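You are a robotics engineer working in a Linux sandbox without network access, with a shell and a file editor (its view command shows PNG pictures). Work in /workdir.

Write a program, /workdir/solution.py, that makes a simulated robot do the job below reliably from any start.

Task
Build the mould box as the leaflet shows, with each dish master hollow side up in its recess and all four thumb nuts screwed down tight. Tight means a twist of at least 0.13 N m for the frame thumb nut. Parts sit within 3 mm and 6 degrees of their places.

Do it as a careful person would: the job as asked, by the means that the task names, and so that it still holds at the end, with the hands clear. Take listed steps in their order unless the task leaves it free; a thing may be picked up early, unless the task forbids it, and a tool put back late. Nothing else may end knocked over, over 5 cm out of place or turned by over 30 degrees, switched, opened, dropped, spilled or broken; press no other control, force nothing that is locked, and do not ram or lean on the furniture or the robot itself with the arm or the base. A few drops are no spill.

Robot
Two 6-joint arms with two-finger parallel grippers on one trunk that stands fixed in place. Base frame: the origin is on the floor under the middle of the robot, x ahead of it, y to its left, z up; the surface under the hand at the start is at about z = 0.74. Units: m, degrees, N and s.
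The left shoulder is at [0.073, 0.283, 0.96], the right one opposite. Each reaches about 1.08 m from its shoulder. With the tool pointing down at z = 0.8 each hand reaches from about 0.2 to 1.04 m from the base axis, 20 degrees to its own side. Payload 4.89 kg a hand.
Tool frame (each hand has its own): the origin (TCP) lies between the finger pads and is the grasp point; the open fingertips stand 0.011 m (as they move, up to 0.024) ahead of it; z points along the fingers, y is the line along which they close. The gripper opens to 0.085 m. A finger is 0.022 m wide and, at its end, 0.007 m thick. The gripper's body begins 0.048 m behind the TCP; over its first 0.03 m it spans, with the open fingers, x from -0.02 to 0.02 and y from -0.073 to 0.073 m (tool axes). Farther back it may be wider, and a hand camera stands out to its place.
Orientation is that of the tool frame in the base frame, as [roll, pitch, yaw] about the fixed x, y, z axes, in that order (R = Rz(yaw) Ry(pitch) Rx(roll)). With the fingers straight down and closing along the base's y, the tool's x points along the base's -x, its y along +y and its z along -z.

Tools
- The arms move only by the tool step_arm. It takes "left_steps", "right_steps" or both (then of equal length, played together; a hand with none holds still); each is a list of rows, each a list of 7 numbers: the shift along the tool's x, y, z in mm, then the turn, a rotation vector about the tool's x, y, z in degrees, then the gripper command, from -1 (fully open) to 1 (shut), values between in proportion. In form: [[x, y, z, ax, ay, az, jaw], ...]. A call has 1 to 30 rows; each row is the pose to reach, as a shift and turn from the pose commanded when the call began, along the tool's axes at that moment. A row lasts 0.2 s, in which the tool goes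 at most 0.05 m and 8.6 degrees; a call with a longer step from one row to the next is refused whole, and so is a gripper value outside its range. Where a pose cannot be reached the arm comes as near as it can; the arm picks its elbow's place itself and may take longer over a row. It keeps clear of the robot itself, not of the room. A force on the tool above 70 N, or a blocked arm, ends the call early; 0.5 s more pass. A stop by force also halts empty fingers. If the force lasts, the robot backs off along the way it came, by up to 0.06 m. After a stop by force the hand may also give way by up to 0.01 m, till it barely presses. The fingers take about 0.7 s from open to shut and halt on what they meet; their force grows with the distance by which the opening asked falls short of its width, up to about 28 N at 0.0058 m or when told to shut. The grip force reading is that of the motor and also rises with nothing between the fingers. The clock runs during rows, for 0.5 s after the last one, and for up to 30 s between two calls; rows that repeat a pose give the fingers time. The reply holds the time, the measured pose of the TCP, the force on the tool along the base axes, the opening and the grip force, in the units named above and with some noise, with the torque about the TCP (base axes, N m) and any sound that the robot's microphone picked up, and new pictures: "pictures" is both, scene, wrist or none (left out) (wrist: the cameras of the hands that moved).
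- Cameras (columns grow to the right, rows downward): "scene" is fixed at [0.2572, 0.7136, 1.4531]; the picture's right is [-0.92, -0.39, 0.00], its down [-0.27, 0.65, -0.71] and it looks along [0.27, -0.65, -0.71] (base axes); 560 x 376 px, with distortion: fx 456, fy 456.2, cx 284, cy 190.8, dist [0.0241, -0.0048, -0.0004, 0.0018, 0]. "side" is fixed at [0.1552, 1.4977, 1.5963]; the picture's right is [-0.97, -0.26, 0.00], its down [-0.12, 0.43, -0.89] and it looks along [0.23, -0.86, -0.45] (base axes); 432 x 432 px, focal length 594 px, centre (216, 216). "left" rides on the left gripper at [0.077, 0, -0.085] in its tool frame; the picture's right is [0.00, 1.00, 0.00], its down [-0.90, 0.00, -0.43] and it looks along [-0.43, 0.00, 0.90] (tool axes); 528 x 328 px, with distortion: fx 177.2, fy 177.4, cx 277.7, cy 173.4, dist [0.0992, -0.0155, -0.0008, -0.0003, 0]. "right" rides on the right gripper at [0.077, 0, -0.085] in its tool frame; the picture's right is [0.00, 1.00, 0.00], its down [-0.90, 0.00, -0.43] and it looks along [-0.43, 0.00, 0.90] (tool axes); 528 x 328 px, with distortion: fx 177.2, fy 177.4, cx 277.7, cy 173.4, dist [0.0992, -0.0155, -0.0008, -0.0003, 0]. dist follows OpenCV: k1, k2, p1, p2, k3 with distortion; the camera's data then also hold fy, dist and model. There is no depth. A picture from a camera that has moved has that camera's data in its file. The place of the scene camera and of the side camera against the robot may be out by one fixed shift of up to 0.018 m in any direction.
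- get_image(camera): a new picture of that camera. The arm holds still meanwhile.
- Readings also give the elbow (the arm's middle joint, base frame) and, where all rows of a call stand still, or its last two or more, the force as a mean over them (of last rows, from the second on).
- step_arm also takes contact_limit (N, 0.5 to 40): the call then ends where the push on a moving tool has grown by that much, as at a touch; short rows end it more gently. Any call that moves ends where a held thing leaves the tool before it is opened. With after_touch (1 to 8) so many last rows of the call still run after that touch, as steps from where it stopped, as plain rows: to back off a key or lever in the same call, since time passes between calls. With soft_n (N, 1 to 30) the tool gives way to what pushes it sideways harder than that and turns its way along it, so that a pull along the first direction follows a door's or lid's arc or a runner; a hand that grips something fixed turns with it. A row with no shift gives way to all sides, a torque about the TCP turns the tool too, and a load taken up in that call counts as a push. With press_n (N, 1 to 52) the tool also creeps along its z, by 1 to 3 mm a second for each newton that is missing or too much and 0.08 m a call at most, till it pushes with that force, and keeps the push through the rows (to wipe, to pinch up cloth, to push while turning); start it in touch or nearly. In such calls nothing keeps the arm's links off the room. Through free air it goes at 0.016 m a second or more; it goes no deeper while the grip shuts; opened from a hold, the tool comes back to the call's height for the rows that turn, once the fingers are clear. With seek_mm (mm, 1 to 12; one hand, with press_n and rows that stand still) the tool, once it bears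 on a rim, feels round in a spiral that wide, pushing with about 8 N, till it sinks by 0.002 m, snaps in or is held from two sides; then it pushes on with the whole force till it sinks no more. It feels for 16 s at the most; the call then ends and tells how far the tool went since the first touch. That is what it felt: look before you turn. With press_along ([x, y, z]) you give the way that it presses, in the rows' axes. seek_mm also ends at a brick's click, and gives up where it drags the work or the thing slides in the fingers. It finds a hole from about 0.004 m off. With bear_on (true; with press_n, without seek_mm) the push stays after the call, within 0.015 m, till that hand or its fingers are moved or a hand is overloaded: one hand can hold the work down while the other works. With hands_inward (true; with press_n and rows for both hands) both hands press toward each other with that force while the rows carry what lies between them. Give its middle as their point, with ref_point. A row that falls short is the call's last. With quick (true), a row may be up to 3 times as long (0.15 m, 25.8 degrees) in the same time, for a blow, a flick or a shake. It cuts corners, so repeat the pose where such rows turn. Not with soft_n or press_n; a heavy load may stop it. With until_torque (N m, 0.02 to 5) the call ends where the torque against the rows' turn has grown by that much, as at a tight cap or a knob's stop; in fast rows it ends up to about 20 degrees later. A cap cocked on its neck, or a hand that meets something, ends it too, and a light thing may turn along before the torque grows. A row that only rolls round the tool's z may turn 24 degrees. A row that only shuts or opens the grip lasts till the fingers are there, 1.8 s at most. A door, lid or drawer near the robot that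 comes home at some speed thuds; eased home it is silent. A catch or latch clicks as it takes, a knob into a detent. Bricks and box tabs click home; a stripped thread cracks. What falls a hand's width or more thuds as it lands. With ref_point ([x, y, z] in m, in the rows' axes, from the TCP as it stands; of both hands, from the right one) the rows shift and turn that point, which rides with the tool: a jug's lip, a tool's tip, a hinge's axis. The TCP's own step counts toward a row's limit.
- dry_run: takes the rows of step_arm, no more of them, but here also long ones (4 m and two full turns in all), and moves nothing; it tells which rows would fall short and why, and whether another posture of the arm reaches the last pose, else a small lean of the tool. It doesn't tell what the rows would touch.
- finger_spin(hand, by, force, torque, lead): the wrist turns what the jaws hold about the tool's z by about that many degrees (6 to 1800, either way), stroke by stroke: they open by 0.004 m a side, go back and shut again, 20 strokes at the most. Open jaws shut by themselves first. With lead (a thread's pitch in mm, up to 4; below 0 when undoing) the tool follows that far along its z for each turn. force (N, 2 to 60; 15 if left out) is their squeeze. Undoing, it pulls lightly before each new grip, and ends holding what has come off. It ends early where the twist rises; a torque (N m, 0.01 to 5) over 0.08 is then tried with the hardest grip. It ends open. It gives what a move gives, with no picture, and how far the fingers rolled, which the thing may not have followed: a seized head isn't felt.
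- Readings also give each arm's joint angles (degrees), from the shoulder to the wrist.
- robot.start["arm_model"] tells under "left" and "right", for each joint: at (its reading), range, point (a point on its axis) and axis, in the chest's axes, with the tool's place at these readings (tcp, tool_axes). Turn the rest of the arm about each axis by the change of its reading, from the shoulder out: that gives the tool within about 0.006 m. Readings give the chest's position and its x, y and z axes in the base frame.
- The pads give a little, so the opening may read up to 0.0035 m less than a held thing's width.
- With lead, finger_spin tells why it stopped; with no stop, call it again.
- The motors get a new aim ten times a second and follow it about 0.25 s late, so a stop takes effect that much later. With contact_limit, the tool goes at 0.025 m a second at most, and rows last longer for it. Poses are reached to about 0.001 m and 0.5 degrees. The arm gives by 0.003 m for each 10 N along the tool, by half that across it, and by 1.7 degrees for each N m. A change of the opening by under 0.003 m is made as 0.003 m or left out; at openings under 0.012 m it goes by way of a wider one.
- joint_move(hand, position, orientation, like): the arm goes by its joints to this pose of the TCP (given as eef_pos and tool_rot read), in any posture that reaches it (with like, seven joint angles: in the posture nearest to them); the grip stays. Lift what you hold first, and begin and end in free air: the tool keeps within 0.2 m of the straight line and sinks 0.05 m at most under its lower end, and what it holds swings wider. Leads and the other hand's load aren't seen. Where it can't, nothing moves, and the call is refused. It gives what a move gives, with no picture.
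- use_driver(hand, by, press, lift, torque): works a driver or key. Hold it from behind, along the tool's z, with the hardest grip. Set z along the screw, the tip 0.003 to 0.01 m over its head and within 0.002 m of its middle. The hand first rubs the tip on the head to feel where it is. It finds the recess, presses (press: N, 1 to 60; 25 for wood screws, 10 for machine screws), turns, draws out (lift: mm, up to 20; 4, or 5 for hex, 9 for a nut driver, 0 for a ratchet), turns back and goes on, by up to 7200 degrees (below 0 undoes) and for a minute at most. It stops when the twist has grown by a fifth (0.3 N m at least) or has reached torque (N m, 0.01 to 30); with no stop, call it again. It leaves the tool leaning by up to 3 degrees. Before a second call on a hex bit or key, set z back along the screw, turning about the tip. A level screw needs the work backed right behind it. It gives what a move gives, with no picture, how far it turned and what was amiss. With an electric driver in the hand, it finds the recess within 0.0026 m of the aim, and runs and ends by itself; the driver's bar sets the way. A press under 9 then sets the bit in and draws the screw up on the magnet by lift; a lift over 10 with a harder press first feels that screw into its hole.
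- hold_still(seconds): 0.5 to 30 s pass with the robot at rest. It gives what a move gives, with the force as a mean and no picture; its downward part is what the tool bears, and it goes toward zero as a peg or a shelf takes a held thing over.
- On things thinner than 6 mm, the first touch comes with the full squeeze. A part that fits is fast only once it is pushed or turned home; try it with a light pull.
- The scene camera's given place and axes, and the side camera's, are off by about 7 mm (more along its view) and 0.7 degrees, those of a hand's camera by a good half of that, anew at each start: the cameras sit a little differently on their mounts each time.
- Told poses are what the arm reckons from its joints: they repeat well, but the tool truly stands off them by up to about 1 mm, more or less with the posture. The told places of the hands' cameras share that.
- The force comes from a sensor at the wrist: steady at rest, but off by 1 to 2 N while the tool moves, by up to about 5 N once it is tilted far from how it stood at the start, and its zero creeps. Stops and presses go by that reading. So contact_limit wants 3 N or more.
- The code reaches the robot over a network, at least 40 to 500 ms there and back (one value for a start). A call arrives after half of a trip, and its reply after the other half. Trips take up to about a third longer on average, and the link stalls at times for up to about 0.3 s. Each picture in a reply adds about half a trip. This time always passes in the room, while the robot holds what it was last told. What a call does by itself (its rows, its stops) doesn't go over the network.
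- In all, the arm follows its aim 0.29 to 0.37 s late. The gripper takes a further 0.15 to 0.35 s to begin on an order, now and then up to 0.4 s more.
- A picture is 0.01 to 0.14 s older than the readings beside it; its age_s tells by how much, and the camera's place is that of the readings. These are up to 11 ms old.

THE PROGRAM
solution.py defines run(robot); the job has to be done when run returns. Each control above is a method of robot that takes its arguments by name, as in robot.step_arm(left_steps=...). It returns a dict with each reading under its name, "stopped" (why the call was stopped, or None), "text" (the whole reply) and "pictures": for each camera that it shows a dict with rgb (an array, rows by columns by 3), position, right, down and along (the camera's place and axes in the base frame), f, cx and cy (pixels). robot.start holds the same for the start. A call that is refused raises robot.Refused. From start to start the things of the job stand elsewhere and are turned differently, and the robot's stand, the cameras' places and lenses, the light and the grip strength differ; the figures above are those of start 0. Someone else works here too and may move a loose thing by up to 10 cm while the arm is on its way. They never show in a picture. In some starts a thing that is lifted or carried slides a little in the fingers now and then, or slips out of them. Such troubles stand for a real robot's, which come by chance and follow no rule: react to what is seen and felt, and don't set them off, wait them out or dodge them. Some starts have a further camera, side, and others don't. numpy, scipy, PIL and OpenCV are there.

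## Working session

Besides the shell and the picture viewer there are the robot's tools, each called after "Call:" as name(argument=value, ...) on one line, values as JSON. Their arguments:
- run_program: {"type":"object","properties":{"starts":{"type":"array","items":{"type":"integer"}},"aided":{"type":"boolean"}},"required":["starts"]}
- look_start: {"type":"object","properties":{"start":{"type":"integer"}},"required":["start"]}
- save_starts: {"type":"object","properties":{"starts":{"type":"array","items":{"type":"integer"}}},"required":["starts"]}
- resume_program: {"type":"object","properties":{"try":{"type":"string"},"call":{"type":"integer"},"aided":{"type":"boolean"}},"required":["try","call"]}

Start 0 reads:
t: 0.0
left_eef_pos: [0.6635, 0.3408, 1.1024]
left_tool_rot: [180.0, 0.0, -180.0]
left_ft_force: [0.0, 0.0, 0.0]
left_torque: [0.0, 0.0, 0.0]
left_gripper_width: 0.0851
left_gripper_force: 0.1
left_joint angles: [-5.2, 14.0, 0.0, 80.1, 94.1, 89.9, -5.3]
left_elbow: [0.1628, 0.422, 1.372]
right_eef_pos: [0.5422, -0.1455, 1.0604]
right_tool_rot: [180.0, 0.1, 180.0]
right_ft_force: [0.0, 0.0, 0.0]
right_torque: [0.0, 0.0, 0.0]
right_gripper_width: 0.0851
right_gripper_force: 0.1
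right_joint angles: [15.7, 7.3, 0.0, 94.3, 101.7, 90.0, 15.7]
right_elbow: [0.11, -0.3989, 1.382]
chest position: [-0.0002, 0.0, 0.96]
chest axes: [[1.0, 0.0, 0.0], [0.0, 1.0, 0.0], [0.0, 0.0, 1.0]]
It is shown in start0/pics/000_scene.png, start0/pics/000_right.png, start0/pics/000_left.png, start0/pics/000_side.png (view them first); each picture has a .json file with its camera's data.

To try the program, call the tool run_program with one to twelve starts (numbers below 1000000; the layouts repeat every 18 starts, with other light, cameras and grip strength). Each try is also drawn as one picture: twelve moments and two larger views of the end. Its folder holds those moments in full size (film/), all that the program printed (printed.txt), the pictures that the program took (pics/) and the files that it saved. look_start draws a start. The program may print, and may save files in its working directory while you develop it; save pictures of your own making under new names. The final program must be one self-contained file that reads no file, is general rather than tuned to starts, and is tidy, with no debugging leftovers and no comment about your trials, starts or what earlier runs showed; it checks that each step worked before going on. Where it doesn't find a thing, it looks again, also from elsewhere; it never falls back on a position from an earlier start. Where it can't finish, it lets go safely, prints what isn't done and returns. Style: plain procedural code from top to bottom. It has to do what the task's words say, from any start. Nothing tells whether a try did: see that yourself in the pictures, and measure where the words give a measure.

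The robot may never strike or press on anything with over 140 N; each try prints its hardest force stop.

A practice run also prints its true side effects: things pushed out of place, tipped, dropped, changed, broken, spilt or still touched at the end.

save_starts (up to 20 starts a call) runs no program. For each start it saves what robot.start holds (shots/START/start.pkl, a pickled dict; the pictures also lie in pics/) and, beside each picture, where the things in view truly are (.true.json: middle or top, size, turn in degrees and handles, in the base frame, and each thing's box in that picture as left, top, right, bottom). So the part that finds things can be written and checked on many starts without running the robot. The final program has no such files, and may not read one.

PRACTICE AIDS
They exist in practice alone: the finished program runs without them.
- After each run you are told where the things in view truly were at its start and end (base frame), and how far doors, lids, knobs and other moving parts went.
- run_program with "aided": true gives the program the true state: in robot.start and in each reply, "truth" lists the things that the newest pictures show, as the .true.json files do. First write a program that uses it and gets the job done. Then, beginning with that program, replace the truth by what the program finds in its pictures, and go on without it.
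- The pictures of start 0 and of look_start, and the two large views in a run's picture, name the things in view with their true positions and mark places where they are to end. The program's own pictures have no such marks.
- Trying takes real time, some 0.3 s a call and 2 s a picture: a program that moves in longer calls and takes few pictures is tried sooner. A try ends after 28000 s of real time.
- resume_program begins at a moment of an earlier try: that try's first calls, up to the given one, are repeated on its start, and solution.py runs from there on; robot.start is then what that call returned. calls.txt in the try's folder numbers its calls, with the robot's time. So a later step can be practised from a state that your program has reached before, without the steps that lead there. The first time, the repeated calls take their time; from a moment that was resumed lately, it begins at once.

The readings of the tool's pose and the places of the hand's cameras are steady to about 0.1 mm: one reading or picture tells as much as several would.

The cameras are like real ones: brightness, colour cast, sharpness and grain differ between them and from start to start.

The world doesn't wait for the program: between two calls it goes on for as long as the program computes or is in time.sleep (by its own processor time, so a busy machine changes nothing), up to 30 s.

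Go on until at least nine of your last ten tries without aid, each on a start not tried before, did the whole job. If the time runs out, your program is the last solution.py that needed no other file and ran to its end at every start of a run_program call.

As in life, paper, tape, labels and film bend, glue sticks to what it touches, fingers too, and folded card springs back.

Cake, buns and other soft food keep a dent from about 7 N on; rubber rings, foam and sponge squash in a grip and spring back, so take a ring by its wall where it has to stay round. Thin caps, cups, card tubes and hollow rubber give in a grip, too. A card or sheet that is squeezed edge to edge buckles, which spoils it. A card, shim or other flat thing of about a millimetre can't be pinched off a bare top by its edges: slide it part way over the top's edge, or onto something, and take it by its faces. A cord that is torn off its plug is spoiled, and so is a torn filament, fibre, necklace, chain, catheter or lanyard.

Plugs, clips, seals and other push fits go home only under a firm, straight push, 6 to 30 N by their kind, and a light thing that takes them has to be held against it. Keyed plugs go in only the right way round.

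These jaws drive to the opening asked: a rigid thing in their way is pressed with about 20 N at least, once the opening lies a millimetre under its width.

```bash
cd /workdir; ls -laR . | head -60; cat start0/pics/*.json; nproc; free -g; python3 -c "import cv2, numpy, scipy; print(cv2.__version__, numpy.__version__, scipy.__version__)"
```

```text
.:
total 16
drwxr-xr-x  4 agent agent 4096 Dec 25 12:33 .
drwxr-xr-x 22 root  root  4096 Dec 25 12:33 ..
drwxr-xr-x  2 agent agent 4096 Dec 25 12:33 pics
drwxr-xr-x  3 agent agent 4096 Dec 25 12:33 start0

./pics:
total 8
drwxr-xr-x 2 agent agent 4096 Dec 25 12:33 .
drwxr-xr-x 4 agent agent 4096 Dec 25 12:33 ..

./start0:
total 12
drwxr-xr-x 3 agent agent 4096 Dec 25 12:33 .
drwxr-xr-x 4 agent agent 4096 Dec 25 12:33 ..
drwxr-xr-x 2 agent agent 4096 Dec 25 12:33 pics

./start0/pics:
total 1132
drwxr-xr-x 2 agent agent   4096 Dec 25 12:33 .
drwxr-xr-x 3 agent agent   4096 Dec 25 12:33 ..
-rw-r--r-- 1 agent agent    275 Jan  1  1970 000_left.json
-rw-r--r-- 1 agent agent 287667 Jan  1  1970 000_left.png
-rw-r--r-- 1 agent agent    277 Jan  1  1970 000_right.json
-rw-r--r-- 1 agent agent 248384 Jan  1  1970 000_right.png
-rw-r--r-- 1 agent agent    278 Jan  1  1970 000_scene.json
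-rw-r--r-- 1 agent agent 333990 Jan  1  1970 000_scene.png
-rw-r--r-- 1 agent agent    199 Jan  1  1970 000_side.json
-rw-r--r-- 1 agent agent 255650 Jan  1  1970 000_side.png
{"position": [0.5865, 0.3408, 1.1863], "right": [0.0024, 1.0, -0.0015], "down": [0.903, -0.0014, 0.4297], "along": [0.4297, -0.0024, -0.903], "f": 177.2, "cx": 277.7, "cy": 173.4, "fy": 177.4, "dist": [0.0992, -0.0155, -0.0008, -0.0003, 0], "model": "radial", "age_s": 0.032}{"position": [0.465, -0.1451, 1.1449], "right": [0.0024, 1.0, -0.0007], "down": [0.9029, -0.0019, 0.4298], "along": [0.4298, -0.0017, -0.9029], "f": 177.2, "cx": 277.7, "cy": 173.4, "fy": 177.4, "dist": [0.0992, -0.0155, -0.0008, -0.0003, 0], "model": "radial", "age_s": 0.035}{"position": [0.2572, 0.7136, 1.4531], "right": [-0.9222, -0.3866, 0.0], "down": [-0.2728, 0.6509, -0.7085], "along": [0.2739, -0.6534, -0.7058], "f": 456.0, "cx": 284.0, "cy": 190.8, "fy": 456.2, "dist": [0.0241, -0.0048, -0.0004, 0.0018, 0], "model": "radial", "age_s": 0.025}{"position": [0.1552, 1.4977, 1.5963], "right": [-0.9665, -0.2568, 0.0], "down": [-0.1152, 0.4336, -0.8937], "along": [0.2295, -0.8637, -0.4487], "f": 593.5, "cx": 216.0, "cy": 216.0, "age_s": 0.045}2
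               total        used        free      shared  buff/cache   available
Mem:               3           0           3           0           0           3
Swap:              0           0           0
4.12.0 2.3.5 1.16.1
```

View /workdir/start0/pics/000_scene.png

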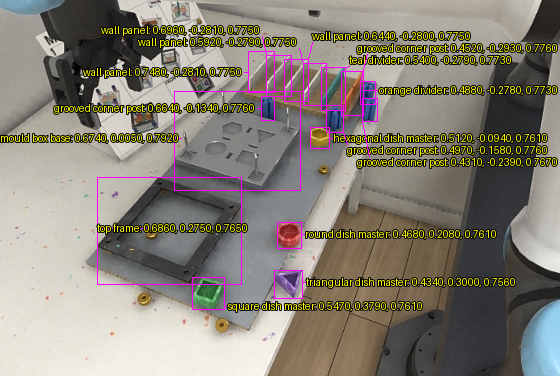

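View /workdir/start0/pics/000_right.png

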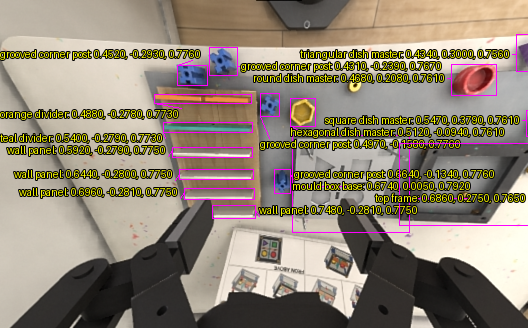

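View /workdir/start0/pics/000_left.png

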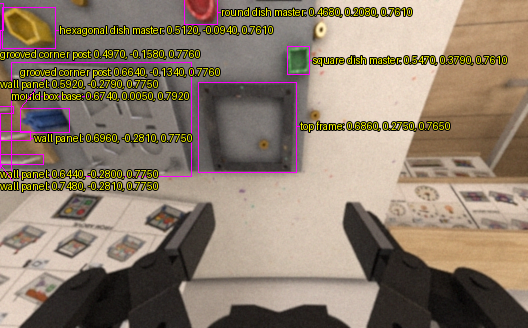

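View /workdir/start0/pics/000_side.png

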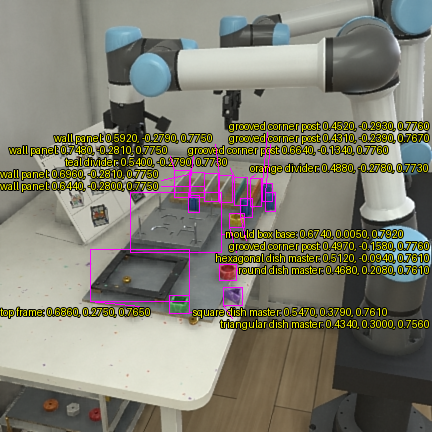

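Call:
save_starts(starts=[0,1,2,3,4,5,6,7,8,9,10,11,12,13,14,15,16,17])

```text
shots/0: start.pkl, pics/000_scene.true.json, pics/000_right.true.json, pics/000_left.true.json, pics/000_side.true.json
shots/1: start.pkl, pics/000_scene.true.json, pics/000_right.true.json, pics/000_left.true.json, pics/000_side.true.json
shots/2: start.pkl, pics/000_scene.true.json, pics/000_right.true.json, pics/000_left.true.json, pics/000_side.true.json
shots/3: start.pkl, pics/000_scene.true.json, pics/000_right.true.json, pics/000_left.true.json, pics/000_side.true.json
shots/4: start.pkl, pics/000_scene.true.json, pics/000_right.true.json, pics/000_left.true.json, pics/000_side.true.json
shots/5: start.pkl, pics/000_scene.true.json, pics/000_right.true.json, pics/000_left.true.json, pics/000_side.true.json
shots/6: start.pkl, pics/000_scene.true.json, pics/000_right.true.json, pics/000_left.true.json, pics/000_side.true.json
shots/7: start.pkl, pics/000_scene.true.json, pics/000_right.true.json, pics/000_left.true.json, pics/000_side.true.json
shots/8: start.pkl, pics/000_scene.true.json, pics/000_right.true.json, pics/000_left.true.json, pics/000_side.true.json
shots/9: start.pkl, pics/000_scene.true.json, pics/000_right.true.json, pics/000_left.true.json, pics/000_side.true.json
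shots/10: start.pkl, pics/000_scene.true.json, pics/000_right.true.json, pics/000_left.true.json, pics/000_side.true.json
shots/11: start.pkl, pics/000_scene.true.json, pics/000_right.true.json, pics/000_left.true.json, pics/000_side.true.json
shots/12: start.pkl, pics/000_scene.true.json, pics/000_right.true.json, pics/000_left.true.json, pics/000_side.true.json
shots/13: start.pkl, pics/000_scene.true.json, pics/000_right.true.json, pics/000_left.true.json, pics/000_side.true.json
shots/14: start.pkl, pics/000_scene.true.json, pics/000_right.true.json, pics/000_left.true.json, pics/000_side.true.json
shots/15: start.pkl, pics/000_scene.true.json, pics/000_right.true.json, pics/000_left.true.json, pics/000_side.true.json
shots/16: start.pkl, pics/000_scene.true.json, pics/000_right.true.json, pics/000_left.true.json, pics/000_side.true.json
shots/17: start.pkl, pics/000_scene.true.json, pics/000_right.true.json, pics/000_left.true.json, pics/000_side.true.json
```

```bash
cd /workdir; ls shots/0/pics; cat shots/0/pics/000_scene.true.json; echo; python3 -c "
import pickle
s=pickle.load(open('shots/0/start.pkl','rb'))
for k,v in s.items():
    if k=='pictures':
        for c,p in v.items(): print(c,{a:(b.shape if a=='rgb' else b) for a,b in p.items()})
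    else: print(k,v)
"
```

```text
000_left.json
000_left.png
000_left.true.json
000_right.json
000_right.png
000_right.true.json
000_scene.json
000_scene.png
000_scene.true.json
000_side.json
000_side.png
000_side.true.json
{"time_s": 0.0, "things": [{"name": "mould box base", "centre": [0.674, 0.005, 0.792], "size": [0.216, 0.216, 0.087], "yaw": -91.0, "tilt": 0, "foot_top_z": [0.749, 0.835], "box": [174, 91, 300, 190]}, {"name": "round dish master", "centre": [0.468, 0.208, 0.761], "size": [0.046, 0.046, 0.024], "yaw": 150.0, "tilt": 0, "foot_top_z": [0.749, 0.773], "box": [277, 222, 301, 248]}, {"name": "hexagonal dish master", "centre": [0.512, -0.094, 0.761], "size": [0.044, 0.051, 0.024], "yaw": -160.0, "tilt": 0, "foot_top_z": [0.749, 0.773], "box": [310, 127, 329, 148]}, {"name": "square dish master", "centre": [0.547, 0.379, 0.761], "size": [0.04, 0.04, 0.024], "yaw": -175.0, "tilt": 0, "foot_top_z": [0.749, 0.773], "box": [192, 277, 224, 309]}, {"name": "triangular dish master", "centre": [0.434, 0.3, 0.756], "size": [0.042, 0.048, 0.024], "yaw": -171.0, "tilt": 11, "foot_top_z": [0.74, 0.772], "box": [274, 270, 302, 298]}, {"name": "orange divider", "centre": [0.488, -0.278, 0.773], "size": [0.16, 0.006, 0.046], "yaw": -91.0, "tilt": 0, "foot_top_z": [0.75, 0.796], "box": [341, 71, 363, 115]}, {"name": "teal divider", "centre": [0.54, -0.279, 0.773], "size": [0.16, 0.006, 0.046], "yaw": -91.0, "tilt": 0, "foot_top_z": [0.75, 0.796], "box": [321, 67, 345, 110]}, {"name": "grooved corner post", "centre": [0.497, -0.158, 0.776], "size": [0.026, 0.026, 0.054], "yaw": 152.0, "tilt": 0, "foot_top_z": [0.749, 0.803], "box": [326, 105, 343, 132]}, {"name": "grooved corner post", "centre": [0.664, -0.134, 0.776], "size": [0.026, 0.026, 0.054], "yaw": 40.0, "tilt": 0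, "foot_top_z": [0.749, 0.803], "box": [261, 96, 274, 120]}, {"name": "grooved corner post", "centre": [0.431, -0.239, 0.767], "size": [0.026, 0.026, 0.054], "yaw": -67.0, "tilt": 0, "foot_top_z": [0.74, 0.794], "box": [362, 98, 377, 121]}, {"name": "grooved corner post", "centre": [0.452, -0.293, 0.776], "size": [0.026, 0.026, 0.054], "yaw": 89.0, "tilt": 0, "foot_top_z": [0.749, 0.803], "box": [360, 81, 375, 104]}, {"name": "wall panel", "centre": [0.592, -0.279, 0.775], "size": [0.153, 0.006, 0.05], "yaw": -91.0, "tilt": 0, "foot_top_z": [0.75, 0.8], "box": [303, 63, 326, 105]}, {"name": "wall panel", "centre": [0.644, -0.28, 0.775], "size": [0.153, 0.006, 0.05], "yaw": -91.0, "tilt": 0, "foot_top_z": [0.75, 0.8], "box": [284, 59, 308, 101]}, {"name": "wall panel", "centre": [0.696, -0.281, 0.775], "size": [0.153, 0.006, 0.05], "yaw": -91.0, "tilt": 0, "foot_top_z": [0.75, 0.8], "box": [266, 55, 291, 96]}, {"name": "wall panel", "centre": [0.748, -0.281, 0.775], "size": [0.153, 0.006, 0.05], "yaw": -91.0, "tilt": 0, "foot_top_z": [0.75, 0.8], "box": [248, 51, 274, 92]}, {"name": "top frame", "centre": [0.686, 0.275, 0.765], "size": [0.2, 0.2, 0.008], "yaw": -91.0, "tilt": 0, "foot_top_z": [0.761, 0.769], "box": [97, 177, 241, 284]}]}
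stopped None
text t: 0.0
left_eef_pos: [0.6635, 0.3408, 1.1024]
left_tool_rot: [180.0, 0.0, -180.0]
left_ft_force: [0.0, 0.0, 0.0]
left_torque: [0.0, 0.0, 0.0]
left_gripper_width: 0.0851
left_gripper_force: 0.1
left_joint angles: [-5.2, 14.0, 0.0, 80.1, 94.1, 89.9, -5.3]
left_elbow: [0.1628, 0.422, 1.372]
right_eef_pos: [0.5422, -0.1455, 1.0604]
right_tool_rot: [180.0, 0.1, 180.0]
right_ft_force: [0.0, 0.0, 0.0]
right_torque: [0.0, 0.0, 0.0]
right_gripper_width: 0.0851
right_gripper_force: 0.1
right_joint angles: [15.7, 7.3, 0.0, 94.3, 101.7, 90.0, 15.7]
right_elbow: [0.11, -0.3989, 1.382]
chest position: [-0.0002, 0.0, 0.96]
chest axes: [[1.0, 0.0, 0.0], [0.0, 1.0, 0.0], [0.0, 0.0, 1.0]]
t 0.0
left_eef_pos [0.6635, 0.3408, 1.1024]
left_tool_rot [180.0, 0.0, -180.0]
left_ft_force [0.0, 0.0, 0.0]
left_torque [0.0, 0.0, 0.0]
left_gripper_width 0.0851
left_gripper_force 0.1
left_joint angles [-5.2, 14.0, 0.0, 80.1, 94.1, 89.9, -5.3]
left_elbow [0.1628, 0.422, 1.372]
right_eef_pos [0.5422, -0.1455, 1.0604]
right_tool_rot [180.0, 0.1, 180.0]
right_ft_force [0.0, 0.0, 0.0]
right_torque [0.0, 0.0, 0.0]
right_gripper_width 0.0851
right_gripper_force 0.1
right_joint angles [15.7, 7.3, 0.0, 94.3, 101.7, 90.0, 15.7]
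right_elbow [0.11, -0.3989, 1.382]
chest position [-0.0002, 0.0, 0.96]
chest axes [[1.0, 0.0, 0.0], [0.0, 1.0, 0.0], [0.0, 0.0, 1.0]]
scene {'position': array([0.2572, 0.7136, 1.4531]), 'right': array([-0.9222, -0.3866,  0.    ]), 'down': array([-0.2728,  0.6509, -0.7085]), 'along': array([ 0.2739, -0.6534, -0.7058]), 'f': 456.0, 'cx': 284.0, 'cy': 190.8, 'fy': 456.2, 'dist': array([ 0.0241, -0.0048, -0.0004,  0.0018,  0.    ]), 'model': 'radial', 'age_s': 0.025, 'rgb': (376, 560, 3)}
right {'position': array([ 0.465 , -0.1451,  1.1449]), 'right': array([ 2.4e-03,  1.0e+00, -7.0e-04]), 'down': array([ 0.9029, -0.0019,  0.4298]), 'along': array([ 0.4298, -0.0017, -0.9029]), 'f': 177.2, 'cx': 277.7, 'cy': 173.4, 'fy': 177.4, 'dist': array([ 0.0992, -0.0155, -0.0008, -0.0003,  0.    ]), 'model': 'radial', 'age_s': 0.035, 'rgb': (328, 528, 3)}
left {'position': array([0.5865, 0.3408, 1.1863]), 'right': array([ 0.0024,  1.    , -0.0015]), 'down': array([ 0.903 , -0.0014,  0.4297]), 'along': array([ 0.4297, -0.0024, -0.903 ]), 'f': 177.2, 'cx': 277.7, 'cy': 173.4, 'fy': 177.4, 'dist': array([ 0.0992, -0.0155, -0.0008, -0.0003,  0.    ]), 'model': 'radial', 'age_s': 0.032, 'rgb': (328, 528, 3)}
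side {'position': array([0.1552, 1.4977, 1.5963]), 'right': array([-0.9665, -0.2568,  0.    ]), 'down': array([-0.1152,  0.4336, -0.8937]), 'along': array([ 0.2295, -0.8637, -0.4487]), 'f': 593.5, 'cx': 216.0, 'cy': 216.0, 'age_s': 0.045, 'rgb': (432, 432, 3)}
arm_model {'left': {'at': [-5.25, 13.96, 0.0, 80.14, 94.14, 89.95, -5.25], 'range': [[-170.0, 170.0], [-95.0, 112.0], [0.0, 0.0], [2.0, 164.0], [-66.0, 273.0], [-170.0, 170.0], [-175.0, 175.0]], 'point': [[0.06, 0.42, 0.0], [0.0726, 0.2826, 0.0], [0.0726, 0.2826, 0.0], [0.1627, 0.4224, 0.4125], [0.5521, 0.4581, 0.3844], [0.5637, 0.3317, 0.3844], [0.6633, 0.3407, 0.2845]], 'axis': [[0.0, 0.0, -1.0], [-0.0914, 0.9958, 0.0], [0.0, 0.0, 0.0], [-0.0914, 0.9958, 0.0], [0.0914, -0.9958, 0.0], [0.9958, 0.0914, 0.0006], [-0.0007, 0.0008, 1.0]], 'slides': [False, False, False, False, False, False, False], 'tcp': [0.6634, 0.3406, 0.1424], 'tool_axes': [[-1.0, 0.0002, -0.0007], [0.0002, 1.0, -0.0008], [0.0007, -0.0008, -1.0]]}, 'right': {'at': [15.69, 7.34, 0.0, 94.3, 101.69, 90.0, 15.72], 'range': [[-170.0, 170.0], [-95.0, 112.0], [0.0, 0.0], [2.0, 164.0], [-66.0, 273.0], [-170.0, 170.0], [-175.0, 175.0]], 'point': [[0.06, -0.42, 0.0], [0.0227, -0.2871, 0.0], [0.0227, -0.2871, 0.0], [0.1104, -0.3986, 0.4215], [0.48, -0.2948, 0.3424], [0.4457, -0.1725, 0.3424], [0.542, -0.1454, 0.2425]], 'axis': [[0.0, 0.0, 1.0], [-0.2704, 0.9628, 0.0], [0.0, 0.0, 0.0], [-0.2704, 0.9628, 0.0], [0.2704, -0.9628, 0.0], [-0.9628, -0.2704, -0.0009], [0.0009, 0.0002, -1.0]], 'slides': [False, False, False, False, False, False, False], 'tcp': [0.5422, -0.1454, 0.1005], 'tool_axes': [[-1.0, 0.0006, -0.0009], [0.0006, 1.0, 0.0002], [0.0009, 0.0002, -1.0]]}}
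```

```bash
cd /workdir; mkdir -p tmp; python3 -c "
import pickle, json, glob
import numpy as np, cv2
ims=[]
for i in range(18):
    s=pickle.load(open(f'shots/{i}/start.pkl','rb'))
    print(i, list(s['pictures']), s['left_eef_pos'], s['right_eef_pos'], s['left_tool_rot'], s['right_tool_rot'], s['pictures']['scene']['position'], s['pictures']['left']['f'], s['pictures']['left']['rgb'].shape, s['pictures']['scene']['rgb'].shape, s['chest position'])
    im=s['pictures']['scene']['rgb']
    im=cv2.resize(im,(560,376))
    cv2.putText(im,str(i),(5,25),0,0.8,(255,0,0),2)
    ims.append(im)
for k in range(2):
    m=np.vstack([np.hstack(ims[k*9+j*3:k*9+j*3+3]) for j in range(3)])
    cv2.imwrite(f'tmp/scenes{k}.png',m[:,:,::-1])
"
```

```text
0 ['scene', 'right', 'left', 'side'] [0.6635, 0.3408, 1.1024] [0.5422, -0.1455, 1.0604] [180.0, 0.0, -180.0] [180.0, 0.1, 180.0] [0.2572 0.7136 1.4531] 177.2 (328, 528, 3) (376, 560, 3) [-0.0002, 0.0, 0.96]
1 ['scene', 'right', 'left', 'side'] [0.5368, 0.1607, 1.1001] [0.6538, -0.3583, 1.0648] [-180.0, 0.0, -179.9] [-179.8, 0.1, -179.9] [0.2795 0.9116 1.5256] 177.2 (328, 528, 3) (376, 560, 3) [-0.0001, 0.0, 0.9601]
2 ['scene', 'right', 'left', 'side'] [0.5317, 0.346, 1.0574] [0.6362, -0.1903, 1.028] [180.0, 0.1, 180.0] [-180.0, -0.1, -180.0] [0.1026 0.3533 1.6646] 177.2 (328, 528, 3) (376, 560, 3) [0.0, -0.0, 0.9598]
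3 ['scene', 'right', 'left', 'side'] [0.6823, 0.3121, 1.0091] [0.5318, -0.1774, 1.1026] [180.0, 0.0, -180.0] [180.0, 0.0, -180.0] [ 0.9932 -0.253   1.6213] 177.2 (328, 528, 3) (376, 560, 3) [-0.0001, -0.0, 0.9601]
4 ['scene', 'right', 'left', 'side'] [0.5152, 0.2207, 1.0763] [0.6009, -0.1829, 1.0125] [180.0, 0.0, 180.0] [-180.0, 0.0, 180.0] [0.814  0.7982 1.855 ] 177.2 (328, 528, 3) (376, 560, 3) [-0.0, 0.0001, 0.96]
5 ['scene', 'right', 'left', 'side'] [0.6212, 0.2036, 1.0157] [0.5207, -0.288, 1.1036] [180.0, 0.0, 180.0] [-180.0, 0.0, -180.0] [0.9717 0.4315 1.5166] 177.2 (328, 528, 3) (376, 560, 3) [0.0001, 0.0001, 0.9599]
6 ['scene', 'right', 'left', 'side'] [0.5714, 0.3272, 1.0164] [0.555, -0.0764, 1.1053] [-179.9, 0.1, 179.9] [179.9, 0.1, 180.0] [0.0203 0.8095 1.3604] 177.2 (328, 528, 3) (376, 560, 3) [-0.0, -0.0, 0.96]
7 ['scene', 'right', 'left', 'side'] [0.5347, 0.1687, 1.1012] [0.6532, -0.4732, 0.9969] [180.0, 0.0, -179.8] [179.9, 0.0, 180.0] [0.9006 0.2968 1.6342] 177.2 (328, 528, 3) (376, 560, 3) [-0.0001, -0.0, 0.9599]
8 ['scene', 'right', 'left', 'side'] [0.6076, 0.3497, 1.039] [0.5951, -0.1927, 1.0962] [-179.9, -0.1, -179.9] [180.0, 0.0, -180.0] [ 1.107  -0.3214  1.548 ] 177.2 (328, 528, 3) (376, 560, 3) [-0.0, 0.0001, 0.9601]
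9 ['scene', 'right', 'left', 'side'] [0.5946, 0.1456, 1.0782] [0.663, -0.3418, 1.0991] [180.0, 0.0, -180.0] [-180.0, 0.0, 180.0] [ 1.0966 -0.3825  1.5549] 177.2 (328, 528, 3) (376, 560, 3) [0.0001, -0.0001, 0.9599]
10 ['scene', 'right', 'left', 'side'] [0.6713, 0.3491, 1.0514] [0.6073, -0.213, 1.0424] [-180.0, 0.0, 180.0] [-180.0, 0.0, -180.0] [0.2221 0.7799 1.3684] 177.2 (328, 528, 3) (376, 560, 3) [-0.0002, 0.0001, 0.9601]
11 ['scene', 'right', 'left', 'side'] [0.6534, 0.3391, 1.0905] [0.6156, -0.2015, 1.0547] [-180.0, 0.0, -180.0] [180.0, 0.0, -180.0] [0.284  0.6864 1.3511] 177.2 (328, 528, 3) (376, 560, 3) [-0.0001, 0.0002, 0.9599]
12 ['scene', 'right', 'left', 'side'] [0.5503, 0.3175, 1.0778] [0.5757, -0.1434, 1.0422] [180.0, -0.1, 179.9] [-180.0, 0.0, -180.0] [0.9599 0.8096 1.7159] 177.2 (328, 528, 3) (376, 560, 3) [-0.0001, 0.0, 0.96]
13 ['scene', 'right', 'left', 'side'] [0.5238, 0.1989, 1.0029] [0.6741, -0.2819, 1.0421] [180.0, 0.0, -180.0] [-180.0, 0.0, 180.0] [0.9314 0.5001 1.5191] 177.2 (328, 528, 3) (376, 560, 3) [-0.0001, -0.0001, 0.9601]
14 ['scene', 'right', 'left', 'side'] [0.5528, 0.3523, 1.0374] [0.5502, -0.1071, 1.1002] [180.0, -0.1, -179.9] [179.9, 0.1, -180.0] [0.9231 0.7272 1.4407] 177.2 (328, 528, 3) (376, 560, 3) [0.0, -0.0001, 0.9599]
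15 ['scene', 'right', 'left', 'side'] [0.7165, 0.3739, 1.0174] [0.6353, -0.2538, 1.0758] [-180.0, 0.0, 180.0] [-179.9, 0.1, 180.0] [ 1.1208 -0.4445  1.5032] 177.2 (328, 528, 3) (376, 560, 3) [-0.0, -0.0002, 0.96]
16 ['scene', 'right', 'left', 'side'] [0.6535, 0.1901, 1.0466] [0.6254, -0.2446, 1.091] [-180.0, -0.1, 180.0] [-180.0, 0.0, 180.0] [0.0396 0.6955 1.376 ] 177.2 (328, 528, 3) (376, 560, 3) [-0.0, -0.0001, 0.96]
17 ['scene', 'right', 'left', 'side'] [0.6542, 0.4095, 1.0473] [0.5567, -0.0607, 1.0005] [180.0, 0.0, 180.0] [180.0, 0.0, 179.9] [0.3436 0.8251 1.4186] 177.2 (328, 528, 3) (376, 560, 3) [-0.0001, -0.0001, 0.96]
```

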